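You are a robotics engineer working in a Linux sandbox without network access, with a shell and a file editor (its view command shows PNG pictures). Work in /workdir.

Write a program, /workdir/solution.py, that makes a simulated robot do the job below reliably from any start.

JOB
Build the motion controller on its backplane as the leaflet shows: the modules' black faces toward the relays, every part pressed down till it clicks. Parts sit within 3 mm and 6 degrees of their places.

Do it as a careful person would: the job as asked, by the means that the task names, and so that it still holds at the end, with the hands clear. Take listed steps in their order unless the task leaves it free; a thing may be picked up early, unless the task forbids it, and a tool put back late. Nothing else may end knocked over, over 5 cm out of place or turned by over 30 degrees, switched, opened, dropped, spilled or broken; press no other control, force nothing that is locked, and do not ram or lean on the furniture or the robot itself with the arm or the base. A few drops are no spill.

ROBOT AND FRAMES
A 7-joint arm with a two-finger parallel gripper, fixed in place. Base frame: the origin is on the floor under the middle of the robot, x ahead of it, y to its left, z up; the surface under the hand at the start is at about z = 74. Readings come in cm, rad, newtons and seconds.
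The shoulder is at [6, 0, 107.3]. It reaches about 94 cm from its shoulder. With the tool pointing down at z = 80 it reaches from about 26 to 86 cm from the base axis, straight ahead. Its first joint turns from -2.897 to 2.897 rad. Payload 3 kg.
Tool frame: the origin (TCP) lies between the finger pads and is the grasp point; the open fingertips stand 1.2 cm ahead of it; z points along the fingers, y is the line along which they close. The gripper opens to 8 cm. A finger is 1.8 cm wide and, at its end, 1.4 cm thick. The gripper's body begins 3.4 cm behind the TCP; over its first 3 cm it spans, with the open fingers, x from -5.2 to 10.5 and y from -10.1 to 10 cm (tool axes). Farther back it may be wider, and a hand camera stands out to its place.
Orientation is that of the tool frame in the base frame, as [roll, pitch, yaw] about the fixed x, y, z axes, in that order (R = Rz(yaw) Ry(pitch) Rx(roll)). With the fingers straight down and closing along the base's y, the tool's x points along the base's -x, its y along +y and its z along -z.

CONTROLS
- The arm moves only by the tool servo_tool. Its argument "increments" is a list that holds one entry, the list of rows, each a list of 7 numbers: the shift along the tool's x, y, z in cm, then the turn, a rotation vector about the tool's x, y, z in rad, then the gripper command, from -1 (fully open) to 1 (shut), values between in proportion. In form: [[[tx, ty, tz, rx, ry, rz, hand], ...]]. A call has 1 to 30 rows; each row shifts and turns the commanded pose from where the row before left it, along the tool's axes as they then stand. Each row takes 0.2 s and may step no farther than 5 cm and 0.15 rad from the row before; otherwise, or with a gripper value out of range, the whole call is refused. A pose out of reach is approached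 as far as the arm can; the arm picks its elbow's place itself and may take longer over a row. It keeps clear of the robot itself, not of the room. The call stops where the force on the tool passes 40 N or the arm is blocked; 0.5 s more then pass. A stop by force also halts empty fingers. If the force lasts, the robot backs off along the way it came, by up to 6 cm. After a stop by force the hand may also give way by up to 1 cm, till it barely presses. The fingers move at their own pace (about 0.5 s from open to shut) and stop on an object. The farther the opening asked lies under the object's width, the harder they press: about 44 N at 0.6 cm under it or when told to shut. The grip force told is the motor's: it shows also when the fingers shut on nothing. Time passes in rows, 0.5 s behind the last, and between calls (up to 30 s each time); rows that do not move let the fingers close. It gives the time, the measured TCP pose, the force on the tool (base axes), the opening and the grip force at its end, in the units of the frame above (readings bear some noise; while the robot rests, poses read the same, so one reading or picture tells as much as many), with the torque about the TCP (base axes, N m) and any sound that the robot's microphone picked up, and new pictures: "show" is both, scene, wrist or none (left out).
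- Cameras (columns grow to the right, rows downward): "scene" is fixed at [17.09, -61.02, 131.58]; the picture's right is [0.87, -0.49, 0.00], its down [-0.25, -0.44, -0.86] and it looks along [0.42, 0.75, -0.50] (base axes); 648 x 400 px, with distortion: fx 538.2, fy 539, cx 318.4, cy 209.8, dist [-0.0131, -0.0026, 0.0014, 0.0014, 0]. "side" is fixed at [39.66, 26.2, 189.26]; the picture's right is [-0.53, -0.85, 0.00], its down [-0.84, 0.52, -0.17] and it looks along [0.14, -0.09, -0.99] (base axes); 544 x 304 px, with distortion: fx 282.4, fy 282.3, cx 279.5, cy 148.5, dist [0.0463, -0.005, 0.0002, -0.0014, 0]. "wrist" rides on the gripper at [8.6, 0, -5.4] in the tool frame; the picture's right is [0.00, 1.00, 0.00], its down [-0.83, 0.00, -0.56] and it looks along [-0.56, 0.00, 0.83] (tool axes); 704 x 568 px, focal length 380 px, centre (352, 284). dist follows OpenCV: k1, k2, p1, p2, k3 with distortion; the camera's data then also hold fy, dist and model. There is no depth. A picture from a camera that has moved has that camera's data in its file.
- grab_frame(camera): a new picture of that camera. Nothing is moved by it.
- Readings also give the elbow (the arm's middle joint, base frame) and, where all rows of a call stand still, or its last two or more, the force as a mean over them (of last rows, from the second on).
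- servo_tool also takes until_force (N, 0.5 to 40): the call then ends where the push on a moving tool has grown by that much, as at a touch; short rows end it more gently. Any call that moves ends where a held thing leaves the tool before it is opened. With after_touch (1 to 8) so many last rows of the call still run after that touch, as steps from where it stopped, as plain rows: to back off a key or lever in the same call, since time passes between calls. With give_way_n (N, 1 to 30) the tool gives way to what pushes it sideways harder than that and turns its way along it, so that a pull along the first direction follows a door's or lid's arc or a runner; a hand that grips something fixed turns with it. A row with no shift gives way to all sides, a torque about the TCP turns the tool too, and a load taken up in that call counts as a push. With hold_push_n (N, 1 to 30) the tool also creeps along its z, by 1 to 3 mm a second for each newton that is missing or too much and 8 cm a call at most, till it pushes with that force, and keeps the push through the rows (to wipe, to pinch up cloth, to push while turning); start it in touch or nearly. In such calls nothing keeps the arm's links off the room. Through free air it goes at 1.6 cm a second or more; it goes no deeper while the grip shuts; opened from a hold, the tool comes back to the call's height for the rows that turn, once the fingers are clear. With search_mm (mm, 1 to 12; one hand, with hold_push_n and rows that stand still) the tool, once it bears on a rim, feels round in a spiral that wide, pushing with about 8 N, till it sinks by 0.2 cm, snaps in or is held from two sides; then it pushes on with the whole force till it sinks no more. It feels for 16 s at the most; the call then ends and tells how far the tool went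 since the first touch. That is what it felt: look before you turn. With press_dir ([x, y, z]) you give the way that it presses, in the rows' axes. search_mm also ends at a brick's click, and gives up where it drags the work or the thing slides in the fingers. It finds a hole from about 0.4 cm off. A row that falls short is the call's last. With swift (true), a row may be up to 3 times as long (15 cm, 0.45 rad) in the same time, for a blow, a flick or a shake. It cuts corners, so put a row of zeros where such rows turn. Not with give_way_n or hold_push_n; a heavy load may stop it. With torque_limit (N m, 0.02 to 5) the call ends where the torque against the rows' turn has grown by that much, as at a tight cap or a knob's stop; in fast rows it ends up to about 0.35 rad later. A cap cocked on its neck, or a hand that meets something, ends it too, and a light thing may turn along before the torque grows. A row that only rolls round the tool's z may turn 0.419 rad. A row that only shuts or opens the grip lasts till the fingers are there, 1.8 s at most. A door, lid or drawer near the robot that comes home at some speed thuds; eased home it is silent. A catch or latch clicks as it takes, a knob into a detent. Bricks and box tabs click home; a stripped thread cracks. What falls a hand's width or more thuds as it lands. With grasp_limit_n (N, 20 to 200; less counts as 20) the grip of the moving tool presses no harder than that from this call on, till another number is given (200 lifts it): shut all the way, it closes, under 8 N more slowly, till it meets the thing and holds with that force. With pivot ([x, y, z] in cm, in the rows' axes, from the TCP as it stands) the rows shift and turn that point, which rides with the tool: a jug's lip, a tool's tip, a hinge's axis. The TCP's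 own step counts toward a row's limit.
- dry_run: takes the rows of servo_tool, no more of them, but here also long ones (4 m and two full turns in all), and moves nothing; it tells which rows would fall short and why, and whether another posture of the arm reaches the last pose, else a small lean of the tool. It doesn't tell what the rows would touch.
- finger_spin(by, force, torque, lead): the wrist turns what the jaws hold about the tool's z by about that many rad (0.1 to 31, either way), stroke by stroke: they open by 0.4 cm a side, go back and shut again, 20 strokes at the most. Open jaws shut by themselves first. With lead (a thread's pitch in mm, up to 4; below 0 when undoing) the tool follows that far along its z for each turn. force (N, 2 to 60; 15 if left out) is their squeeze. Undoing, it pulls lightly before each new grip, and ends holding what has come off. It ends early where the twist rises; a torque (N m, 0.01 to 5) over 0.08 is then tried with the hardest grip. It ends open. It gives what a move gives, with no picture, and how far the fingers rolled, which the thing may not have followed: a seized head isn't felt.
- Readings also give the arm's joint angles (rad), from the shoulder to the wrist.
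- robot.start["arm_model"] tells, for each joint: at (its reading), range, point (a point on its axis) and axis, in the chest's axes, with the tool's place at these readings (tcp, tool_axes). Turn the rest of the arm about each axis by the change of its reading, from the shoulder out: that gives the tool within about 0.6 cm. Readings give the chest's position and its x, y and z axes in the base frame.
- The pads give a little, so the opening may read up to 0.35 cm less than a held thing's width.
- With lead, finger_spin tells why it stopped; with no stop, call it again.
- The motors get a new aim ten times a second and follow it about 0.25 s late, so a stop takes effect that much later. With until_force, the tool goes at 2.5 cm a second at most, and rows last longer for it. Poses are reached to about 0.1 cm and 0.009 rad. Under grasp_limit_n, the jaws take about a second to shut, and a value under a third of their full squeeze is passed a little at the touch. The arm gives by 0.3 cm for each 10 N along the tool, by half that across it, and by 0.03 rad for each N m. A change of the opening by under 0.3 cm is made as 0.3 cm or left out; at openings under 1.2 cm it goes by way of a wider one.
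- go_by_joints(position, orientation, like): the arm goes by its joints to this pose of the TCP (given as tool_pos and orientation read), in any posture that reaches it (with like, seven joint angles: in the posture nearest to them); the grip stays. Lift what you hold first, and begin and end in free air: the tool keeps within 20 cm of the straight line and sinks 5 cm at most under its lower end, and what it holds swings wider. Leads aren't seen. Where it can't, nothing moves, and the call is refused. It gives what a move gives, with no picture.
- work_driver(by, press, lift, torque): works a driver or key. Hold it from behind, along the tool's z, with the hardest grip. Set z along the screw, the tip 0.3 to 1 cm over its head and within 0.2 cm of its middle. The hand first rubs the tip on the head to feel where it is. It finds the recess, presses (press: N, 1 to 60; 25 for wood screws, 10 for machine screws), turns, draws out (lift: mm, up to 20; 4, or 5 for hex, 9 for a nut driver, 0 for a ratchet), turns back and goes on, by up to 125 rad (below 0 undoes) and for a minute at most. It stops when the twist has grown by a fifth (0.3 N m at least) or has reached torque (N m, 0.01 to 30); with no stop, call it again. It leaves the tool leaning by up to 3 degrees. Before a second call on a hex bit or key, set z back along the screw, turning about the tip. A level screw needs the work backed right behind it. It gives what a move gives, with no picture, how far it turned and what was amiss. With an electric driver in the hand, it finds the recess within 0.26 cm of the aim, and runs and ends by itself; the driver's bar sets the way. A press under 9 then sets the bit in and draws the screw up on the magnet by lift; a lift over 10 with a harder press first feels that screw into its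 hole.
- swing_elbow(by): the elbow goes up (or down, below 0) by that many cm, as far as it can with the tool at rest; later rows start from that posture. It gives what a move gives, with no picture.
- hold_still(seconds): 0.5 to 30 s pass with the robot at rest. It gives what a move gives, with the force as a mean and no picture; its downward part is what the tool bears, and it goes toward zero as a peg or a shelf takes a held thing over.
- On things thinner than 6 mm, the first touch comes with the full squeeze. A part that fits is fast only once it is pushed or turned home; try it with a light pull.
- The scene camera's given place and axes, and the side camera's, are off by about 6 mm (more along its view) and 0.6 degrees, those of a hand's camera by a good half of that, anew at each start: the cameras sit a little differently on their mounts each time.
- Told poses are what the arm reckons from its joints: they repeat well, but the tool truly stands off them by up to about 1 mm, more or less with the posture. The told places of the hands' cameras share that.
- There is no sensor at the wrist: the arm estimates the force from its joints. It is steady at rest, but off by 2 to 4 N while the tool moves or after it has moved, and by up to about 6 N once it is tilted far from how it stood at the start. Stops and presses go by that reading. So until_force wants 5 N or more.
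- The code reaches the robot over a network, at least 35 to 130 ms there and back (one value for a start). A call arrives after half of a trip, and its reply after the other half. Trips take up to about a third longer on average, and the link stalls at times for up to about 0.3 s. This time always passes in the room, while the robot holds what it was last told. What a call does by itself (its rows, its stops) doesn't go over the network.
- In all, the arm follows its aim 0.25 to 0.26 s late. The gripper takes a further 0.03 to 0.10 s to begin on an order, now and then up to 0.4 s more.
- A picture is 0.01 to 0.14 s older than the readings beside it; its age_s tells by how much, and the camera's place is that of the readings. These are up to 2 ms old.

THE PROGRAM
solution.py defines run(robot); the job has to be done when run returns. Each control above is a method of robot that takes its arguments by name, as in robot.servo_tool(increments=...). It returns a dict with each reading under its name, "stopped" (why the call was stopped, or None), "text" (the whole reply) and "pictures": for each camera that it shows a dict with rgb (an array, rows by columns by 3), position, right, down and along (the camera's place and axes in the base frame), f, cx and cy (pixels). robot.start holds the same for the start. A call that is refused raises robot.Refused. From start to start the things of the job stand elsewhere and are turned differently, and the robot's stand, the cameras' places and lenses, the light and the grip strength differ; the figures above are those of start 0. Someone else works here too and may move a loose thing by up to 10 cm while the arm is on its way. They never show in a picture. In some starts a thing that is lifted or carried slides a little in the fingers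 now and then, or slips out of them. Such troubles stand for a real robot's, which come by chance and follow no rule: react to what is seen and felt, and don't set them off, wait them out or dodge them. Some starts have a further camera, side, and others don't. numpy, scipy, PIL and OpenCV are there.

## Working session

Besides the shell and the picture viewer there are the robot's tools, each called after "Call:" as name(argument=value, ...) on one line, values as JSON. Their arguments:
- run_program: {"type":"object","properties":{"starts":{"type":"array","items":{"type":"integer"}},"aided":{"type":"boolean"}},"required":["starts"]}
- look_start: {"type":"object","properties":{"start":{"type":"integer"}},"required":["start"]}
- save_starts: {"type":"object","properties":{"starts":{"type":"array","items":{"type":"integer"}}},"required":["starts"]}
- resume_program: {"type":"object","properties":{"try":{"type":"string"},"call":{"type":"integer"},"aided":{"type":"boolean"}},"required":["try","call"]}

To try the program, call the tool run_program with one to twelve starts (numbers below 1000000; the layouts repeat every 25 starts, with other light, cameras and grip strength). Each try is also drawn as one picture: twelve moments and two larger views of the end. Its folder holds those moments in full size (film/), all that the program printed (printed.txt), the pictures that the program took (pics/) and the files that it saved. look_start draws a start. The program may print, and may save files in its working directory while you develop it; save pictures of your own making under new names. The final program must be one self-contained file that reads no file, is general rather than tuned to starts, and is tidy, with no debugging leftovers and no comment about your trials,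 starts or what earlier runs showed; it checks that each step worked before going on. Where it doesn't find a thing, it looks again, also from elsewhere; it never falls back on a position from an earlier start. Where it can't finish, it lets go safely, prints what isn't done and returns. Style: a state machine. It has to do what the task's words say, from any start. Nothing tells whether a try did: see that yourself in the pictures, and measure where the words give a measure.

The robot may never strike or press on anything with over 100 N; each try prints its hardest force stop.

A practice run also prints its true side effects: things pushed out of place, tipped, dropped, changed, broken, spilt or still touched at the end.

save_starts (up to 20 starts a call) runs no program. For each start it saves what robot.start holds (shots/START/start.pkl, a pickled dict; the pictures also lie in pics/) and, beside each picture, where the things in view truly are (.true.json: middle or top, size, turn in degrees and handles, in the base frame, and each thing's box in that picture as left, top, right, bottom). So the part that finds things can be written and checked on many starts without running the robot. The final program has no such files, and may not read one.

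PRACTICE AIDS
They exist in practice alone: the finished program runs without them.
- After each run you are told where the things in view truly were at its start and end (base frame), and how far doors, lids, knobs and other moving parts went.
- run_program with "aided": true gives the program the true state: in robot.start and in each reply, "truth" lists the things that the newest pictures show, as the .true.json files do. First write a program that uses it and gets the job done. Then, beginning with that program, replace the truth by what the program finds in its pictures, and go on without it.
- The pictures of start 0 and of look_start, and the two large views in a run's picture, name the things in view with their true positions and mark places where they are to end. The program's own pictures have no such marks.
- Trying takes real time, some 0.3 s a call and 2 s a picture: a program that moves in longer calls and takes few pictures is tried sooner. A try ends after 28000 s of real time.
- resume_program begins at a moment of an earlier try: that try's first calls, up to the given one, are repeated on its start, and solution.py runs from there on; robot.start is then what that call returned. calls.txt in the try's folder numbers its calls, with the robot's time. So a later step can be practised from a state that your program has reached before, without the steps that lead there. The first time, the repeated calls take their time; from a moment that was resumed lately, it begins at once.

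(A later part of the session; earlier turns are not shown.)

```bash
cd /workdir && cat src/c_vision.py
```

```text
# ---------------------------------------------------------------------------- seeing

HUES = {BLUE: 130, PURPLE: 52, RED: -7, ORANGE: -57, YELLOW: -81, GREEN: -145}


def tints(rgb):
    """Red and blue against green, and brightness, all as logarithms."""
    logs = np.log(cv2.GaussianBlur(rgb.astype(np.float32), (0, 0), 0.8) + 6)
    return logs[..., 0] - logs[..., 1], logs[..., 2] - logs[..., 1], logs.max(2)


def table_tint(rgb):
    """The tints of the table's blue-green top, or None if the picture shows too little of it."""
    red, blue, light = tints(rgb)
    top = (red < -0.12) & (red > -0.7) & (np.abs(blue) < 0.2)
    return [float(np.median(c[top])) for c in (red, blue, light)] if top.mean() > 0.03 else None


def colour_labels(rgb, tint):
    red, blue, light = tints(rgb)
    red, blue = red - tint[0], blue - tint[1]
    table = (red < 0.12) & (red > -0.2) & (np.abs(blue) < 0.11)
    small = [cv2.GaussianBlur(cv2.resize(c.astype(np.float32), None, fx=0.125, fy=0.125,
                                         interpolation=cv2.INTER_AREA), (0, 0), 3)
             for c in (table * light, table)]
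    light = light - cv2.resize((small[0] + 1e-3 * tint[2]) / (small[1] + 1e-3), rgb.shape[1::-1])
    red = red - 0.25
    hue, strength = np.arctan2(blue, red), np.hypot(red, blue)
    nearest = np.argmax([np.cos(hue - angle * DEG) for angle in HUES.values()], axis=0)
    labels = np.array(list(HUES), np.uint8)[nearest]
    pale = strength < 0.27
    labels[pale] = np.where(light > 0.22, WHITE, GREY)[pale]
    labels[(pale & (light < -0.6)) | ((strength < 0.45) & (light < -0.9))] = BLACK
    labels[table & (light > -0.9)] = TABLE
    return labels


def told_camera(picture):
    axes = np.array([picture["right"], picture["down"], picture["along"]]).T
    return pose(Rotation.from_matrix(axes).as_matrix(), picture["position"])


class View:
    """A picture, with the pose of its camera and what is in the way of it."""

    def __init__(self, picture, frame, tint=None, tool=None, fingers=Boxes()):
        self.frame, self.tool, self.fingers = frame, tool, fingers
        self.focal = np.array([picture["f"], picture.get("fy", picture["f"])])
        self.centre = np.array([picture["cx"], picture["cy"]]) - 0.5
        rgb = np.asarray(picture["rgb"])
        if "dist" in picture:
            lens = np.array([[self.focal[0], 0, self.centre[0]], [0, self.focal[1], self.centre[1]],
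                             [0, 0, 1]])
            rgb = cv2.undistort(rgb, lens, np.array(picture["dist"], float))
        self.rgb, self.size = rgb, np.array(rgb.shape[1::-1])
        self.tint = tint or table_tint(rgb) or [-0.25, 0.0, 4.8]
        self.tones = cv2.GaussianBlur(np.sqrt(rgb.astype(np.float32) / 255), (0, 0), 0.7)
        self.labels = colour_labels(rgb, self.tint)
        self.labels[self.cover(fingers)] = UNSEEN

    @property
    def eye(self):
        return self.frame[:3, 3]

    def pixels(self, local):
        """Where points, given in the camera's frame, show."""
        depth = local[..., 2:]
        return np.where(depth > 0.5, local[..., :2] / np.maximum(depth, 0.5) * self.focal + self.centre, -1e4)

    def project(self, points):
        return self.pixels((points - self.eye) @ self.frame[:3, :3])

    def rays(self, pixels):
        flat = (pixels - self.centre) / self.focal
        return np.column_stack([flat, np.ones(len(flat))]) @ self.frame[:3, :3].T

    def inside(self, pixels, border=0):
        return ((pixels >= border) & (pixels <= self.size - 1 - border)).all(-1)

    def labels_at(self, pixels):
        u, v = np.moveaxis(np.clip(np.rint(pixels), 0, self.size - 1).astype(int), -1, 0)
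        return np.where(self.inside(pixels), self.labels[v, u], UNSEEN)

    def tones_at(self, pixels):
        return cv2.remap(self.tones, pixels.astype(np.float32), None, cv2.INTER_CUBIC)

    def cover(self, boxes):
        """The pixels that the boxes cover."""
        mask = np.zeros(self.size[::-1], np.uint8)
        for corners in (boxes.corners() - self.eye) @ self.frame[:3, :3]:
            ahead, behind = corners[corners[:, 2] > 1], corners[corners[:, 2] <= 1]
            cuts = [a + (b - a) * (a[2] - 1) / (a[2] - b[2]) for a in ahead for b in behind]
            if len(ahead):
                points = np.rint(self.pixels(np.array([*ahead, *cuts]))).astype(np.int32)
                cv2.fillConvexPoly(mask, cv2.convexHull(points), 1)
        return mask > 0

    def nearest_edges(self, points, ways, reach):
        """For edge points in the camera's frame: the picture's edge across each, if there is one."""
        at = self.pixels(points)
        along = self.pixels(points + 0.05 * ways) - at
        along /= np.linalg.norm(along, axis=1, keepdims=True) + 1e-9
        normals = along[:, ::-1] * [-1, 1]
        steps = np.arange(-reach - 1, reach + 1.01, 0.5)
        line = at[:, None] + normals[:, None] * steps[:, None]
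        profile = sum(self.tones_at(line + side * along[:, None]) for side in (-1.5, 0, 1.5)) / 3
        slope, steps = np.linalg.norm(profile[:, 2:] - profile[:, :-2], axis=2), steps[1:-1]
        peaks = (slope[:, 1:-1] >= slope[:, :-2]) & (slope[:, 1:-1] >= slope[:, 2:]) & (slope[:, 1:-1] > 0.01)
        merit = peaks * np.minimum(slope[:, 1:-1], 0.015 * reach + 0.02) * np.exp(-(steps[1:-1] / reach) ** 2)
        best = merit.argmax(1) + 1
        a, b, c = (slope[np.arange(len(best)), best + i] for i in (-1, 0, 1))
        offsets = steps[best] + 0.25 * (a - c) / np.minimum(a - 2 * b + c, -1e-6)
        return at + normals * offsets[:, None], normals, peaks.any(1)


def nudged(change):
    return pose(spin(change[3:]), change[:3])


def fit_edges(edges, solid, views, poses_of, spread, reaches, around=Boxes()):
    """Adjusts numbers till a thing's edges lie on the edges in the pictures.

    poses_of(numbers) gives the thing's pose in each view's camera frame, and spread says how
    far each number may be off.  Returns the numbers and the share of the edges that was found.
    """
    numbers, spread = np.zeros(len(spread)), np.array(spread, float)
    share = 0.0
    for reach in reaches:
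        sights, expected, found = [], 0, 0
        for index, (view, local) in enumerate(zip(views, poses_of(numbers))):
            points = moved(local, edges.points)
            shown = (view.inside(view.pixels(points), 6) & ~solid.hide(edges.points, inverse(local)[:3, 3])
                     & ~(around + view.fingers).hide(moved(view.frame, points), view.eye))
            if shown.any():
                goals, normals, ok = view.nearest_edges(points[shown], edges.ways[shown] @ local[:3, :3].T, reach)
                sights.append((index, edges.points[shown][ok], goals[ok], normals[ok]))
                expected += shown.sum()
                found += ok.sum()
        if found < 12:
            return numbers, 0.0

        def misses(trial):
            poses = poses_of(trial)
            return np.concatenate([((views[i].pixels(moved(poses[i], points)) - goals) * normals).sum(1)
                                   for i, points, goals, normals in sights])

        miss = misses(numbers)
        slope = np.array([(misses(numbers + step) - miss) / 1e-4 for step in 1e-4 * np.eye(len(spread))])
        for width in (reach / 2, reach / 3, reach / 4):
            weighted = slope / (1 + (miss / width) ** 2)
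            step = -np.linalg.solve(weighted @ slope.T + np.diag(spread ** -2), weighted @ miss + numbers / spread ** 2)
            numbers, miss = numbers + step, miss + step @ slope
        share = float((np.abs(miss) < 1.2).sum() / expected)
    return numbers, share


def fit_pose(edges, solid, views, frame, about, spread, reaches, around=Boxes()):
    """Fits a pose by shifts along, and turns about, the axes of the frame `about`."""
    cameras = [inverse(view.frame) @ about for view in views]
    rest = inverse(about) @ frame
    change, share = fit_edges(edges, solid, views, lambda c: [camera @ nudged(c) @ rest for camera in cameras],
                              np.maximum(spread, 1e-6), reaches, around)
    return about @ nudged(change) @ rest, share


# ---------------------------------------------------------------------------- finding the fixtures

def plate_pattern(x, y):
    """What the backplane and the table round it look like from above, as weights per label."""
    plate = (np.abs(x) < 14.2) & (np.abs(y) < 8.0)
    rim = ~plate & (np.abs(x) < 17.5) & (np.abs(y) < 11.3)
    rails = (np.abs(x) < 13) & ((np.abs(y - BAY_Y) < 3.5) | (np.abs(y - SOCKET_Y) < 2.0))
    contacts = np.any([(np.abs(x - at) < width / 2 - 0.5) & (np.abs(y - BAY_Y) < 1.8)
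                       for *_, width, at in BAYS], axis=0)
    return {(TABLE,): 1.5 * rim - plate, (BLACK,): 1.0 * (rails & ~contacts) - rim,
            (GREY, WHITE): 0.7 * plate - 0.5 * rails - 0.5 * rim,
            (YELLOW, ORANGE): 4.0 * contacts - 0.5 * (plate & ~contacts)}


def plate_guesses(views, floor, middle, span, cell):
    """Poses near `middle` at which the views match the backplane's pattern, the best first."""
    steps = np.arange(-span - 21, span + 21, cell)
    ground = np.stack([*np.meshgrid(middle[0] + steps, middle[1] + steps, indexing="ij"),
                       np.full((len(steps),) * 2, floor + RAIL_TOP)], -1)
    seen = np.array([view.labels_at(view.project(ground)) for view in views])
    shown = np.maximum((seen != UNSEEN).sum(0), 1)
    near = np.arange(-round(20 / cell), round(20 / cell) + 1) * cell
    x, y = np.meshgrid(near, near, indexing="ij")
    maps = {kinds: (np.isin(seen, kinds).sum(0) / shown).astype(np.float32) for kinds in plate_pattern(x, y)}
    guesses = []
    for yaw in np.arange(0, 360, 5) * DEG:
        pattern = plate_pattern(x * math.cos(yaw) + y * math.sin(yaw), y * math.cos(yaw) - x * math.sin(yaw))
        match = sum(cv2.matchTemplate(maps[kinds], weights.astype(np.float32), cv2.TM_CCORR)
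                    for kinds, weights in pattern.items())
        i, j = np.array(np.unravel_index(match.argmax(), match.shape)) + len(near) // 2
        guesses.append((match.max() * cell ** 2, pose(spin(Z * yaw), [*ground[i, j, :2], floor])))
    return sorted(guesses, key=lambda guess: -guess[0])


def fit_plate(view, guess):
    return fit_pose(PLATE_EDGES, PLATE_RELIEF, [view], guess, guess, [2, 2, 1, 0, 0, 0.1],
                    [12, 9, 6, 6, 4, 3, 2])


def calibrate(views, plate, mount):
    """Fits the backplane's pose and the camera's place on the hand, taking in the nearer views last."""
    views = sorted(views, key=lambda view: -np.linalg.norm(view.eye - plate[:3, 3]))
    share = 0.0
    for count in (*range(min(5, len(views)), len(views) + 1, 2), len(views)):
        def poses_of(change):
            return [inverse(view.tool @ mount @ nudged(change[6:])) @ plate @ nudged(change[:6])
                    for view in views[:count]]

        change, share = fit_edges(PLATE_EDGES, PLATE_RELIEF, views[:count], poses_of,
                                  [1, 1, 1, 1e-6, 1e-6, 0.05] + [0.2] * 3 + [0.007] * 3, [12, 8, 5, 3, 2])
        plate, mount = plate @ nudged(change[:6]), mount @ nudged(change[6:])
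    return plate, mount, share


def find_leaflet(views, plate):
    """The pose of the leaflet behind the backplane: paper above its foot, table before it."""
    across, up = np.linspace(-20.5, 20.5, 15), spin(X * -LEAFLET_LEAN) @ Z
    paper = np.array([x * X + h * up for x in across for h in (0.6, 2.0, 5.0)])
    table = np.vstack([patch(across, [-0.7, -2.0], 0), patch([-24, -22.2, 22.2, 24], [0.5, 1.5, 2.5], 0)])
    best, merit = np.array([0.0, 22.0, 0.0]), 0.0
    for scale, count in ((1.5, 9), (0.5, 4)):
        steps = np.arange(-count, count + 1) * scale
        trials = best + patch(steps, steps, steps * 1.5 * DEG)
        frames = plate @ np.array([pose(spin(Z * yaw), [x, y, 0]) for x, y, yaw in trials])
        scores, counts = 0.0, 1.0
        for points, sign in ((paper, -1), (table, 1)):
            points = points @ frames[:, :3, :3].transpose(0, 2, 1) + frames[:, None, :3, 3]
            for view in views:
                labels = view.labels_at(view.project(points))
                scores += sign * (2 * (labels == TABLE).sum(1) - (labels != UNSEEN).sum(1))
                counts += (labels != UNSEEN).sum(1)
        scores = scores / (counts + 30)
        best, merit = trials[scores.argmax()], scores.max()
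    return plate @ pose(spin(Z * best[2]), [*best[:2], 0]), merit


# ---------------------------------------------------------------------------- finding the parts

def label_gains(marked):
    """How much a pixel of the second label speaks for a surface of the first."""
    gains = np.zeros((GLARE + 1, UNSEEN + 1), np.float32)
    colours = np.arange(BLACK, UNSEEN)
    gains[np.ix_(colours, colours)] = -0.1
    gains[colours, TABLE] = -1.0
    gains[colours, BLACK] = 0.6 if marked else -0.2
    gains[colours, GREY] = 0.15
    gains[colours, colours] = 1.0
    for surface, pixel, gain in ((WHITE, GREY, 0.85), (GREY, WHITE, 0.8), (GREY, BLACK, 0.7), (GREY, TABLE, -0.6),
                                 (BLACK, GREY, 0.25), (YELLOW, ORANGE, 0.6), (ORANGE, YELLOW, 0.4),
                                 (ORANGE, RED, 0.5), (RED, ORANGE, 0.4)):
        gains[surface, pixel] = gain
    gains[METAL, [TABLE, GREY, WHITE]] = -0.7, 1.0, 1.0
    gains[GLARE, [TABLE, BLACK, GREY]] = -1.0, 1.0, 0.9
    return gains


GAINS = {marked: label_gains(marked) for marked in (False, True)}
HALF_TURNS = [np.eye(4)] + [turned(axis, math.pi) for axis in (X, Y, Z)]


def own_labels(shape):
    """The labels by which a shape is first noticed."""
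    return (WHITE, GREY, BLACK) if shape.colour in (WHITE, GREY, BLACK) else (shape.colour,)


def surfaces(shape, frames, eye, rays):
    """The colour that each ray meets, with the shape in each of the frames: [frame, ray].

    Upright faces of metal mirror the table, and black ones glare where they face the camera.
    """
    rot = frames[:, :3, :3].astype(np.float32)
    start = (eye - frames[:, :3, 3]).astype(np.float32)[:, None] @ rot
    pace = 1 / ((rays / np.linalg.norm(rays, axis=1, keepdims=True)).astype(np.float32) @ rot + 1e-9)
    colours = np.full(pace.shape[:2], TABLE)
    depth = np.full(pace.shape[:2], np.inf)
    for middle, half, colour in zip(shape.boxes.middle, shape.boxes.half, shape.colours):
        if colour == UNSEEN:
            continue
        mid, wide = (middle.astype(np.float32) - start) * pace, half.astype(np.float32) * np.abs(pace)
        a, b = mid - wide, mid + wide
        enter = np.maximum(np.maximum(a[..., 0], a[..., 1]), a[..., 2])
        met = (np.minimum(np.minimum(b[..., 0], b[..., 1]), b[..., 2]) > enter) & (enter < depth)
        colours[met], depth[met] = colour, enter[met]
        if colour == METAL:
            colours[met & (np.take_along_axis(np.abs(rot[:, 2]), a.argmax(2), 1) < 0.7)] = TABLE
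        elif colour == BLACK:
            colours[met & (np.take_along_axis(np.abs(pace), a.argmax(2)[..., None], 2)[..., 0] < 1.04)] = GLARE
    return colours


class Window:
    """The pixels of a view round a place, against which poses of a shape are compared."""

    def __init__(self, view, shape, middle, masked):
        self.view, self.shape, self.middle = view, shape, middle
        radius = 0.62 * np.linalg.norm(shape.size) + 0.3
        around = view.project(middle + radius * np.vstack([view.frame[:3, :2].T, -view.frame[:3, :2].T]))
        pixels = patch(*np.linspace(around.min(0), around.max(0), 36).T, 0)[:, :2]
        self.rays, self.labels = view.rays(pixels), view.labels_at(pixels)
        u, v = np.clip(np.rint(pixels), 0, view.size - 1).astype(int).T
        self.labels[masked[v, u]] = UNSEEN
        own = np.isin(self.labels, [*own_labels(shape), *shape.colours, BLACK]) & (self.labels != UNSEEN)
        _, pieces = cv2.connectedComponents(own.reshape(36, 36).astype(np.uint8))
        self.own = own & np.isin(pieces, pieces[14:22, 14:22]).ravel()

    def centred(self, frames):
        """The frames, slid over the table till the shape's outline is centred on its pixels."""
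        met = (surfaces(self.shape, frames, self.view.eye, self.rays) != TABLE) & (self.labels != UNSEEN)
        ground = self.rays * (self.middle[2] - self.view.eye[2]) / np.minimum(self.rays[:, 2:], -0.05)
        frames = frames.copy()
        if self.own.any():
            frames[:, :3, 3] += (ground[self.own].mean(0) - met @ ground / np.maximum(met.sum(1), 1)[:, None]) * [1, 1, 0]
        return frames

    def compare(self, frames):
        """For each frame: how well it agrees (1 at best), and how much of the shape is in sight."""
        colours = surfaces(self.shape, frames, self.view.eye, self.rays)
        met, seen = colours != TABLE, self.labels != UNSEEN
        area = (met & seen).sum(1)
        gain = GAINS[bool(self.shape.marks)][colours, self.labels].sum(1)
        return gain / (area + (~met & self.own).sum(1) + 8), area / np.maximum(met.sum(1), 1)


def slid(frame, middle, changes):
    """Copies of a pose, shifted along the table and turned about its middle by (x, y, yaw)."""
    out = np.tile(np.eye(4), (len(changes), 1, 1))
    out[:, :3, :3] = Rotation.from_rotvec(changes[:, 2:] * Z).as_matrix()
    centre = moved(frame, middle)
    out[:, :3, 3] = centre + changes * [1, 1, 0] - out[:, :3, :3] @ centre
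    return out @ frame


def climb(window, frame, steps):
    """Slides a pose over the table till it agrees best with the window."""
    stencil = patch(*[(0, -1, 1)] * 3)
    agreement = sight = 0.0
    for step in steps:
        for _ in range(4):
            frames = slid(frame, window.shape.middle, stencil * [step, step, 1.6 * step / max(window.shape.size)])
            agreements, sights = window.compare(frames)
            best = agreements.argmax()
            frame, agreement, sight = frames[best], agreements[best], sights[best]
            if best == 0:
                break
    return frame, agreement, sight


def mark_contrast(view, shape, frame, around):
    """How clearly the shape's dark marks show where this pose would put them."""
    total = 0.0
    for dark, plain, normal in shape.marks:
        way = view.eye - moved(frame, dark.mean(0))
        facing = way @ frame[:3, :3] @ normal / np.linalg.norm(way)
        points = moved(frame, np.vstack([dark, plain]))
        pixels = view.project(points)
        shown = view.inside(pixels) & ~(around + view.fingers).hide(points, view.eye)
        if facing > 0.15 and shown.mean() > 0.6:
            light = np.where(shown, np.log(np.abs(view.tones_at(pixels[None])[0]).max(1) + 0.03), np.nan)
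            if shown[:len(dark)].any() and shown[len(dark):].any():
                contrast = np.nanmean(light[len(dark):]) - np.nanmean(light[:len(dark)])
                total += np.clip(contrast, -0.15, 0.15) * min(facing, 0.5) * 30 / np.linalg.norm(way)
    return total


def half_turns(shape, frame):
    """The four poses in which a shape's hull fills the same room."""
    return np.array([frame @ shifted(shape.middle) @ turn @ shifted(-shape.middle) for turn in HALF_TURNS])


def match_resting(view, shape, pixel, floor, masked):
    """The resting pose that best explains the pixels round a blob's middle."""
    ray = view.rays(pixel[None])[0]
    boxy = len(shape.boxes) == 1
    results = []
    for up in (X, Y, Z) if boxy else (X, Y, Z, -Z):
        height = floor + np.abs(up) @ shape.size / 2
        middle = view.eye + ray * (height - view.eye[2]) / ray[2]
        frames = np.array([shape.resting(up, yaw, middle, floor)
                           for yaw in np.arange(0, 180 if boxy or up[2] else 360, 15) * DEG])
        window = Window(view, shape, middle, masked)
        frames = window.centred(frames)
        scores = window.compare(frames)[0]
        if scores.max() > 0.25:
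            opposite = (scores.argmax() + len(frames) // 2) % len(frames)
            results += [climb(window, frames[i], (0.2, 0.08)) for i in {scores.argmax(), opposite}]
    return results


def blobs(view, labels, masked, least):
    """The middles and areas of the patches that have one of the labels."""
    mask = (np.isin(view.labels, labels) & ~masked).astype(np.uint8)
    mask = cv2.morphologyEx(cv2.morphologyEx(mask, cv2.MORPH_OPEN, np.ones((3, 3))), cv2.MORPH_CLOSE, np.ones((3, 3)))
    _, _, stats, middles = cv2.connectedComponentsWithStats(mask)
    return [(middle, area) for middle, area in zip(middles[1:], stats[1:, 4]) if area >= least]


def table_around(view, hull, masked):
    """The share of bare table in a narrow band round a box."""
    band = view.labels[view.cover(hull.grown(0.5)) & ~view.cover(hull.grown(0.2)) & ~masked]
    return (band == TABLE).sum() / max((band != UNSEEN).sum(), 1)


class Sighting:
    """A part seen in one view."""

    def __init__(self, shape, frame, agreement, sight):
        self.shape, self.pose, self.agreement, self.sight = shape, frame, agreement, sight
        self.middle = moved(frame, shape.middle)


def find_parts(view, shapes, plate, masked):
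    """Every part that rests on the table in the view, outside the masked pixels."""
    floor, masked, found = plate[2, 3], masked.copy(), []
    for large, labels in sorted({(max(s.size) > 5, own_labels(s)) for s in shapes}, key=lambda g: (not g[0], len(g[1]), g)):
        kinds = [s for s in shapes if (max(s.size) > 5, own_labels(s)) == (large, labels)]
        for pixel, area in blobs(view, labels, masked, 25):
            ray = view.rays(pixel[None])[0]
            depth = (floor + 1.5 - view.eye[2]) / min(ray[2], -1e-6)
            x, y, _ = moved(inverse(plate), view.eye + depth * ray)
            if not (ray[2] < -0.3 and depth * np.linalg.norm(ray) < 58 and TABLE_SPAN[0] < x < TABLE_SPAN[1]
                    and TABLE_SPAN[2] < y < TABLE_SPAN[3]):
                continue
            area *= (depth / view.focal[0]) ** 2 / np.linalg.norm(ray)
            options = [Sighting(s, *match) for s in kinds
                       if 0.3 * s.body_size.prod() / s.body_size.max() < area < 4 * s.size.prod() / s.size.min()
                       for match in match_resting(view, s, pixel, floor, masked)]
            best = max(options, key=lambda o: o.agreement + 0.04 * abs(o.pose[2, 0]), default=None)
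            if best and best.agreement > 0.5 and best.sight > (0.8 if large else 0.95):
                hull = best.shape.hull.at(best.pose)
                if table_around(view, hull, masked) > 0.55:
                    found.append(best)
                    masked |= view.cover(hull.grown(0.15))
    return found


def fit_held(view, shape, frame):
    """The pose of a part between the fingers, where it may have slid and turned; and how well it fits."""
    def fitted(x, z, angle):
        start = view.tool @ nudged(np.array([x, 0, z, 0, angle, 0])) @ inverse(view.tool) @ frame
        return fit_pose(shape.edges, shape.boxes.grown(-0.02), [view], start, view.tool,
                        [0.4, 0, 0.4, 0, 0.15, 0], [12, 8, 5, 3, 2])

    best = fitted(0, 0, 0)
    if best[1] < 0.8:
        slides = patch([-0.5, 0, 0.5], [0, 0.5, 1.0, 1.5], np.array([-10, 0, 10]) * DEG)
        other = max((fitted(*slide) for slide in slides), key=lambda fit: fit[1])
        best = other if other[1] > best[1] + 0.05 else best
    return best
```

```bash
cd /workdir && cat src/d_plan.py
```

```text
# ---------------------------------------------------------------------------- what is where

class Part:
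    """One part of the kit and what is known of it."""

    def __init__(self, shape):
        self.shape, self.seated = shape, False
        self.pose = self.last_place = None
        self.range, self.votes = math.inf, np.zeros(4)
        self.missed = []

    @property
    def middle(self):
        return moved(self.pose, self.shape.middle)

    @property
    def hull(self):
        return self.shape.hull.at(self.pose)

    @property
    def up(self):
        """The axis of its own that points up."""
        axis = np.abs(self.pose[2, :3]).argmax()
        return np.eye(3)[axis] * np.sign(self.pose[2, axis])

    def lose(self):
        self.last_place, self.pose = self.middle, None
        self.range, self.votes = math.inf, np.zeros(4)

    def refine(self, view, frame, around):
        """Takes the pose from a view: by its edges, and by its marks which way round it is."""
        shape, middle = self.shape, moved(frame, self.shape.middle)
        self.range = float(np.linalg.norm(middle - view.eye))
        scale = view.focal[0] / self.range

        def fitted(start):
            return fit_pose(shape.edges, shape.boxes.grown(-0.02), [view], start, shifted(middle),
                            [0.3, 0.3, 0, 0, 0, 0.15], [2 + scale * cm for cm in (0.25, 0.15, 0.06, 0.02)], around)

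        turns = half_turns(shape, fitted(frame)[0])
        if self.pose is not None:
            angles = [apart(turn, self.pose)[1] for turn in turns]
            self.votes = 0.6 * self.votes[np.arange(4) ^ np.argmin(angles)] * (min(angles) < 0.5)
        agreements = Window(view, shape, middle, view.cover(around)).compare(turns)[0]
        self.votes += (agreements - agreements.max()) * 30 / self.range
        self.votes += [mark_contrast(view, shape, turn, around) for turn in turns]
        best = (self.votes + [0.02, 0, 0, 0]).argmax()
        self.pose, self.votes = fitted(turns[best])[0], self.votes[np.arange(4) ^ best]


class Bench:
    """The table with the backplane, the leaflet and the parts."""

    CELL = 2.0

    def __init__(self, floor):
        self.plate, self.leaflet = shifted(Z * floor), None
        self.steps = leaflet_steps()
        self.parts = [Part(shape) for shape, _ in self.steps]
        self.built, self.held = 0, None
        self.cells = patch(np.arange(*TABLE_SPAN[:2], self.CELL), np.arange(*TABLE_SPAN[2:], self.CELL), 0)
        self.bare = np.zeros(len(self.cells), bool)

    @property
    def floor(self):
        return self.plate[2, 3]

    @property
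    def loose(self):
        return [p for p in self.parts if not p.seated and p is not self.held and p.pose is not None]

    @property
    def missing(self):
        return [p for p in self.parts if p.pose is None]

    def seat(self, step):
        return self.plate @ self.steps[step][1]

    def assembly(self, built=None):
        """The backplane with so many parts on it."""
        return sum((self.steps[step][0].hull.at(self.seat(step))
                    for step in range(self.built if built is None else built)), PLATE_BOXES.at(self.plate))

    def fixtures(self, built=None):
        if self.leaflet is None:
            return Boxes.spanning(block(400, 400, self.floor, self.floor + LEAFLET_HEIGHT * math.cos(LEAFLET_LEAN)))
        return self.assembly(built) + LEAFLET_BOXES.at(self.leaflet).grown(0.8)

    def obstacles(self, but=None, built=None):
        return sum((p.hull for p in self.loose if p is not but), self.fixtures(built))

    def spots(self):
        """Places that lie well inside the table's top."""
        rows = len(np.arange(*TABLE_SPAN[:2], self.CELL))
        top = (self.bare | (self.assembly(0).distances(moved(self.plate, self.cells)).min(0) < 3)).reshape(rows, -1)
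        top = cv2.morphologyEx(np.pad(top, 8).astype(np.uint8), cv2.MORPH_CLOSE, np.ones((7, 7)))
        return moved(self.plate, self.cells[cv2.erode(top, np.ones((9, 9)))[8:-8, 8:-8].ravel() > 0])

    def observe(self, view):
        """Brings the loose parts up to date with a view; returns those that it shows."""
        cells = moved(self.plate, self.cells)
        self.bare |= (view.labels_at(view.project(cells)) == TABLE) & (np.linalg.norm(cells - view.eye, axis=1) < 65)
        fixed = self.assembly() + LEAFLET_BOXES.at(self.leaflet).grown(0.2)
        masked = view.cover((fixed + self.held.hull if self.held else fixed).grown(0.15))
        shapes = list(dict.fromkeys(p.shape for p in self.parts if not p.seated))
        sightings, shown = find_parts(view, shapes, self.plate, masked), []
        for part in self.loose:
            distance = np.linalg.norm(part.middle - view.eye)
            if distance > 60 or not view.inside(view.project(part.middle)):
                continue
            frame, agreement, sight = climb(Window(view, part.shape, part.middle, masked), part.pose, (0.08,))
            here = min(sightings, key=lambda s: np.linalg.norm(s.middle - part.middle), default=None)
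            if here and np.linalg.norm(here.middle - part.middle) < max(part.shape.size) / 2:
                closer = distance < 1.15 * part.range
                if here.agreement > agreement + (0.05 if closer else 0.3):
                    if here.shape is not part.shape:
                        part.lose()
                        continue
                    frame, agreement, part.range = here.pose, here.agreement, math.inf
                sightings.remove(here)
            if sight > 0.5 and agreement < 0.1:
                part.lose()
            elif sight > 0.5 and agreement > 0.5:
                shown.append(part)
                if distance < 20 or (distance < 1.15 * part.range and sight > 0.8):
                    part.refine(view, frame, self.in_front(view, part, frame))
        for sighting in sorted(sightings, key=lambda s: -s.agreement):
            part = self.owner(sighting, shown)
            if part:
                part.votes = np.zeros(4)
                part.refine(view, sighting.pose, self.in_front(view, part, sighting.pose))
                shown.append(part)
        return shown

    def in_front(self, view, part, frame):
        """The things that may hide some of a part."""
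        around = self.obstacles(part)
        middle = moved(frame, part.shape.middle)
        nearer = around.distances(view.eye[None])[:, 0] < np.linalg.norm(middle - view.eye)
        nearer &= around.distances(middle[None])[:, 0] > 0.3
        return Boxes(around.middle[nearer], around.half[nearer], around.rot[nearer])

    def owner(self, sighting, shown):
        """The part that a new sighting belongs to: a missing one, or one that has been moved."""
        missing = [p for p in self.missing if p.shape is sighting.shape]
        if missing:
            return missing[0]
        others = [p for p in self.loose if p.shape is sighting.shape and p not in shown
                  and sighting.agreement > 0.7 and np.linalg.norm(p.middle - sighting.middle) < 14]
        return min(others, key=lambda p: np.linalg.norm(p.middle - sighting.middle), default=None)


# ---------------------------------------------------------------------------- ways to hold a part

PAD = patch(np.linspace(-0.8, 0.8, 7), 0, np.linspace(-0.6, 1.1, 7))
HOVER = 5.0


class Hold:
    """A grip on a part: the tool's pose in the part's frame.

    up:   the part's axis that points up when it is set down again.
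    ease: how much less the hand leans then, which keeps it off the table.
    skew: how far the jaws are off square as they close; they turn the part by that much.
    """

    def __init__(self, tool, width, merit, up, ease=0.0, skew=0.0):
        self.tool, self.width, self.merit, self.up, self.ease, self.skew = tool, width, merit, up, ease, skew
        self.put = tool @ turned(Y, ease)


def pad_share(shape, tools):
    """For each tool pose in the part's frame, how much of a pad lies on the part's body."""
    points = PAD @ tools[:, :3, :3].transpose(0, 2, 1) + tools[:, None, :3, 3]
    middle, size = shape.gripped(tools[0, :3, 1]) if len(tools) else (0, 0)
    return (np.abs(points - middle) < size / 2).all(2).mean(1)


def clear_of_table(tools, width):
    return np.minimum(lowest(finger_boxes(width), tools) - 0.22, lowest(HAND_BODY, tools) - 0.4)


def hold_options(shape, up, across, tilt):
    """Tool poses in the part's frame on a grid over the body, with their merits."""
    rest = shape.resting(up, 0.0, (0, 0), 0.0)
    middle, size = shape.gripped(across)
    closing, body = rest[:3, :3] @ across, moved(rest, middle)
    rot = downward(math.atan2(-closing[0], closing[1]), tilt)
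    along = np.cross(closing, Z)
    length, height = np.abs(np.array([along, Z]) @ rest[:3, :3]) @ size / 2 + 1
    grid = patch(np.arange(-length, length, 0.1 + length / 20), 0, np.arange(-height, height, 0.07))
    tools = np.tile(pose(rot), (len(grid), 1, 1))
    tools[:, :3, 3] = body + grid[:, :1] * along + grid[:, 2:] * Z
    width = np.abs(across) @ size
    tools = inverse(rest) @ tools[clear_of_table(tools, width) > 0]
    depth = ((shape.corners.reshape(-1, 3) - tools[:, None, :3, 3]) * tools[:, None, :3, 2]).sum(2).min(1)
    share = pad_share(shape, tools)
    lever = np.linalg.norm(moved(tools[0], PAD.mean(0)) - tools[0, :3, 3] + tools[:, :3, 3] - middle, axis=1)
    good = (depth > -2.9) & (share > 0.15)
    return tools[good], (np.sqrt(share) - 0.06 * lever)[good], width


def closing_axes(shape, up):
    return [sign * axis for axis in (X, Y, Z) for sign in (1, -1)
            if not axis @ up and (axis[2] == 0 or len(shape.boxes) == 1 or shape.size[0] < 2)]


@functools.cache
def turning_holds(shape, up):
    """Grips that turn a part by a quarter turn toward upright."""
    up, holds = np.array(up), []
    for across, tilt in itertools.product(closing_axes(shape, up), np.arange(43, 56, 2) * DEG):
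        new_up = np.cross(across, up)
        if new_up[2] <= up[2] or (up[2] == 0 and new_up[2] == 0):
            continue
        tools, merits, width = hold_options(shape, up, across, tilt)
        rest = shape.resting(new_up, 0.0, (0, 0), 0.0)
        options = []
        for ease in np.array([0, 2, 4]) * DEG:
            clear = clear_of_table(rest @ tools @ turned(Y, ease), width)
            score = np.where(clear > 0, merits - 1.5 * ease + 0.3 * np.minimum(clear, 0.5), -1)
            if len(score) and score.max() > 0:
                options.append(Hold(tools[score.argmax()], width, score.max(), new_up, ease))
        holds += sorted(options, key=lambda hold: -hold.merit)[:1]
    return holds


@functools.cache
def shifting_holds(shape, up):
    """Grips that move a part as it lies: by its middle, or by an end or askew where it is far off."""
    up, holds = np.array(up), []
    for across, tilt in itertools.product(closing_axes(shape, up), np.array([-30, -15, 0, 15, 30, 40, 50]) * DEG):
        tools, merits, width = hold_options(shape, up, across, tilt)
        if not len(tools):
            continue
        forward = tools[:, :3, 3] @ np.cross(across, up) * np.sign(tilt)
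        firm = merits > 0.6 * merits.max()
        for index in {merits.argmax(), np.where(firm, forward, -np.inf).argmax()}:
            holds += [Hold(tools[index], width, merits[index] - 0.25 * abs(tilt) - 1.5 * abs(skew) - 0.2 * abs(across[2]),
                           up, skew=skew) for skew in np.array([0, -12, 12, -24, 24]) * DEG]
    return holds


def seating_holds(shape):
    """Grips from above on an upright part."""
    holds, width = [], shape.body_size[shape.across]
    for yaw, tilt, below in itertools.product((0, math.pi), np.array([0, -10, 10]) * DEG, np.arange(-0.3, 1.6, 0.15)):
        rot = downward(yaw + (1 - shape.across) * math.pi / 2, tilt)
        tool = pose(rot, Z * (shape.size[2] - below) - rot[:, 2] * [0.5, 0.5, 0])
        holds.append(Hold(tool, width, np.sqrt(pad_share(shape, tool[None])[0]) - 1.2 * abs(tilt) + 0.02 * below, Z))
    return holds


class Move:
    """One grip on a part, and where it takes it."""

    def __init__(self, part, hold, opening, target=None, seating=False):
        self.part, self.hold, self.opening, self.target, self.seating = part, hold, opening, target, seating

    @property
    def grip_pose(self):
        return grip_poses(self.part.pose[None], self.part.shape, self.hold)[0]


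def grip_poses(frames, shape, hold):
    """Where the tool goes to take the part, for each of the part's poses."""
    skew = shifted(shape.body_middle) @ pose(spin(hold.up * hold.skew)) @ shifted(-shape.body_middle)
    return frames @ skew @ hold.tool


def raised(frames, by):
    return shifted(Z * by) @ frames


# ---------------------------------------------------------------------------- planning

class Planner:
    """Chooses grips, free spots, viewpoints and the ways between them."""

    MARGIN, LOAD_MARGIN, SAG = 1.5, 1.0, 1.0

    def __init__(self, arm, kinematics, bench):
        self.arm, self.kinematics, self.bench = arm, kinematics, bench

    def room(self, tools, obstacles, lifts=(0.0, HOVER)):
        """How far the joints stay from their stops at these poses and above them (< 0: no way)."""
        room = np.full(len(tools), np.inf)
        for lift in lifts:
            joints, here = self.kinematics.solve(raised(tools, lift))
            clear = self.kinematics.link_gaps(joints, obstacles, self.bench.floor) > 0.7
            room = np.minimum(room, np.where(clear, here, -1.0))
        return room

    def ranked(self, part, holds, obstacles):
        """The holds that can be had on a part where it is, as moves, the best first."""
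        tools = np.array([grip_poses(part.pose[None], part.shape, hold)[0] for hold in holds]).reshape(-1, 4, 4)
        room, moves = self.room(tools, obstacles) if holds else [], []
        for hold, tool, spare in zip(holds, tools, room):
            if spare < 0.08:
                continue
            length = part.shape.size @ np.abs(np.cross(hold.up, hold.tool[:3, 1]))
            needed = hold.width + length * abs(math.sin(hold.skew))
            for play in (2.4, 1.6, 1.0):
                opening = min(needed + play, FULLY_OPEN)
                gap = gaps(hand_boxes(opening), tool[None], obstacles, 1.5)[0]
                if opening > needed + 0.7 and gap > (0.8 if play > 1 else 0.3):
                    merit = hold.merit + 0.15 * gap + 0.05 * play + 0.6 * min(spare, 0.4)
                    merit -= 0.4 * sum(apart(tool, missed)[1] < 0.3 and apart(tool, missed)[0] < 2 for missed in part.missed)
                    moves.append((merit, Move(part, hold, opening)))
                    break
        return [move for _, move in sorted(moves, key=lambda item: -item[0])]

    def seat_holds(self, step):
        """The grips with which the part of a step can be put in, each with the seat's pose."""
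        bench, shape = self.bench, self.bench.steps[step][0]
        obstacles, found = bench.fixtures(step), []
        for turn in (0,) if shape.keyed else (0, math.pi):
            seat, holds = bench.seat(step) @ turned(Z, turn), seating_holds(shape)
            tools = seat @ np.array([hold.tool for hold in holds])
            gap = gaps(hand_boxes(holds[0].width + RELEASE_PLAY), tools, obstacles, 0.7)
            room = self.room(tools, obstacles)
            for hold, clear, spare in zip(holds, gap, room):
                if clear > 0.25 and spare > 0.08:
                    hold.merit += 0.8 * clear + 0.6 * min(spare, 0.4)
                    hold.seat = seat
                    found.append(hold)
        return sorted(found, key=lambda hold: -hold.merit)

    def can_seat(self, shape, grip, seat):
        """Whether a grip, as it has come to be, still serves to press the part in."""
        tool, obstacles = (seat @ grip)[None], self.bench.fixtures()
        return (pad_share(shape, grip[None])[0] > 0.35 and -grip[2, 2] > math.cos(15 * DEG)
                and abs(moved(grip, PAD.mean(0))[1 - shape.across]) < 0.3 * shape.size[1 - shape.across]
                and gaps(hand_boxes(self.arm.width + RELEASE_PLAY), tool, obstacles)[0] > 0.1
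                and self.room(tool, obstacles)[0] > 0.02)

    def onward_holds(self, shape, up, step):
        return self.seat_holds(step)[:12] if up[2] > 0.5 else turning_holds(shape, tuple(up))

    def spot(self, move, step, built=None):
        """A free resting pose for the move's part from which the work on it can go on."""
        bench, part, hold = self.bench, move.part, move.hold
        shape, obstacles = part.shape, bench.obstacles(part, built)
        places = bench.spots()
        places = places[obstacles.distances(places).min(0) > np.linalg.norm(shape.size) / 2 + 3]
        radii = np.linalg.norm((places - self.kinematics.shoulder)[:, :2], axis=1)
        cost = np.linalg.norm(places - part.middle, axis=1) + 3 * np.maximum(np.abs(radii - 54) - 10, 0)
        cost += 40 * bench.assembly(0).grown(2).hide(places, part.middle * [1, 1, 0] + Z * bench.floor)
        rests = np.array([shape.resting(hold.up, yaw, (0, 0), bench.floor) for yaw in np.arange(0, 360, 20) * DEG])
        onward = sorted(self.onward_holds(shape, hold.up, step), key=lambda h: -h.merit)
        onward = list({tuple(np.round(h.tool[:3, 1])): h for h in onward[::-1]}.values())
        for batch in np.array_split(np.argsort(cost), max(len(cost) // 20, 1)):
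            frames = np.repeat(rests[None], len(batch), 0)
            frames[..., :2, 3] += places[batch, None, :2]
            frames, merit = frames.reshape(-1, 4, 4), -np.repeat(cost[batch], len(rests)) / 60
            for choices in ([hold.put], [h.tool for h in onward]):
                best = np.full(len(frames), -np.inf)
                for tool in choices:
                    gap = gaps(hand_boxes(min(hold.width + 2.4, FULLY_OPEN)), frames @ tool, obstacles, 2.5)
                    free = np.nonzero((gap > 1.3) & (merit > -np.inf))[0]
                    if len(free):
                        room = self.room(frames[free] @ tool, obstacles)
                        best[free] = np.maximum(best[free], np.where(room > 0.2, np.minimum(room, 0.7) + 0.1 * gap[free], -np.inf))
                merit = merit + best
            merit -= [0.1 * apart(frame @ hold.put, move.grip_pose)[1] for frame in frames]
            if len(merit) and merit.max() > -np.inf:
                return frames[merit.argmax()]
        return None

    def with_spot(self, moves, step, built=None):
        for move in moves[:4]:
            move.target = self.spot(move, step, built)
            if move.target is not None:
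                return move
        return None

    def step_of(self, part):
        """The last step at which this part may be wanted."""
        return max(step for step, (shape, _) in enumerate(self.bench.steps) if shape is part.shape)

    def advance(self, part, step):
        """The move that seats a part, or turns it toward upright."""
        moves = self.ranked(part, self.onward_holds(part.shape, part.up, step), self.bench.obstacles(part))
        if moves and part.up[2] > 0.5:
            moves[0].target, moves[0].seating = moves[0].hold.seat, True
            return moves[0]
        return self.with_spot(moves, step)

    def shift(self, part):
        """The move that takes a part, as it lies, to where it stays within easy reach."""
        moves = self.ranked(part, shifting_holds(part.shape, tuple(part.up)), self.bench.obstacles(part))
        step = self.step_of(part)
        return self.with_spot(moves, step, step)

    def unblock(self, part):
        """The move that takes a neighbour out of the way."""
        moves = self.ranked(part, shifting_holds(part.shape, tuple(part.up)), self.bench.fixtures())
        for move in moves[:12]:
            for other in self.bench.loose:
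                if other is not part and gaps(hand_boxes(move.opening), move.grip_pose[None], other.hull)[0] < 0.8:
                    shift = self.shift(other)
                    if shift:
                        return shift
        return None

    def endangered(self, part):
        """Whether the next part to be seated would bar every good grip on this one."""
        fixtures = self.bench.fixtures(min(self.bench.built + 1, self.step_of(part)))
        if self.bench.assembly(0).distances(part.middle[None]).min() > 14:
            return False
        holds = [hold for hold in shifting_holds(part.shape, tuple(part.up)) if not hold.skew]
        return not self.ranked(part, holds, fixtures.grown(0.3))

    def next_move(self):
        bench = self.bench
        shape = bench.steps[bench.built][0]
        wanted = sorted((p for p in bench.loose if p.shape is shape), key=lambda p: (-p.up[2], p.range))
        plans = [lambda p=p: self.endangered(p) and self.shift(p) for p in bench.loose if p.shape is not shape]
        plans += [lambda p=p: self.advance(p, bench.built) for p in wanted]
        plans += [lambda p=p: self.shift(p) for p in wanted]
        plans += [lambda p=p: self.unblock(p) for p in wanted]
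        return next(filter(None, (plan() for plan in plans)), None)

    def viewpoints(self, target, mount, yaw, tilt, distance):
        """Tool poses from which the hand camera sees the target, the nearest to the wish first."""
        tools, costs = [], []
        for turn, lean, farther in itertools.product(np.arange(-150, 181, 30) * DEG, np.array([0, 15, -15, 30]) * DEG,
                                                     (0, 5, -5, 10, 16)):
            rot = downward(yaw + turn, tilt + lean)
            tools.append(pose(rot, target - rot @ moved(mount, (distance + farther) * np.array([0, -0.12, 1]))))
            costs.append(abs(turn) + 2 * abs(lean) + abs(farther) / 12)
        tools, obstacles = np.array(tools), self.bench.obstacles()
        hand = hand_boxes(FULLY_OPEN)
        good = ((gaps(hand, tools, obstacles) > 2.5) & (lowest(hand, tools) > self.bench.floor + 8.5)
                & (self.room(tools, obstacles, [0.0]) > 0.15))
        return tools[good][np.argsort(np.array(costs)[good])]

    def route(self, goal, load=Boxes()):
        """Poses that lead the hand, and what it holds, to above the goal clear of everything."""
        kinematics, bench = self.kinematics, self.bench
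        obstacles = bench.obstacles()
        hand = hand_boxes(max(self.arm.width, self.arm.opening))
        floor = bench.floor + (7.0 if bench.missing else 0.0)

        def clearance(frames):
            carried = [(hand, frames, 0.0)] + [(load, raised(frames, -sag), self.MARGIN - self.LOAD_MARGIN)
                                               for sag in (0.0, self.SAG) if len(load)]
            return np.min([np.minimum(gaps(boxes, at, obstacles), lowest(boxes, at) - floor) + bonus
                           for boxes, at, bonus in carried], axis=0)

        def freed(frame):
            column = np.array([raised(frame, lift) for lift in np.arange(0, 18, 0.5)])
            return column[np.minimum(clearance(column), self.MARGIN + 0.3).argmax()]

        ends = np.array([freed(self.arm.pose), freed(goal)])
        needed = min(self.MARGIN, clearance(ends).min() - 0.1)
        a = kinematics.to_polar(ends[0], self.arm.joints[6])
        b = kinematics.to_polar(ends[1], kinematics.solve(ends[1:])[0][0, 6])
        options = [[a, b]]
        for lift, radius in sorted(itertools.product((0, 2, 4, 7, 11, 16, 22, 30), (99, 62, 50, 40)),
                                   key=lambda o: o[0] + (o[1] < 99) * (75 - o[1]) / 2):
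            high = [np.array([*end[:2], max(a[2], b[2]) + lift, *end[3:]]) for end in (a, b)]
            drawn_in = [np.array([min(end[0], radius), *end[1:]]) for end in high]
            options.append([a, high[0], *drawn_in, high[1], b])
        for corners in options:
            way = [ends[0]] * 2
            for start, end in zip(corners, corners[1:]):
                count = math.ceil(np.linalg.norm((end - start) * [1, max(start[0], end[0]), 1, 22, 22, 22]) / 3)
                way += [kinematics.from_polar(start + (end - start) * i / count) for i in range(1, count + 1)]
                way += way[-1:] * (count > 0)
            frames = np.array(way)
            if clearance(frames).min() >= needed and self.room(frames, obstacles, [0.0]).min() > 0.02:
                return way
        return None
```

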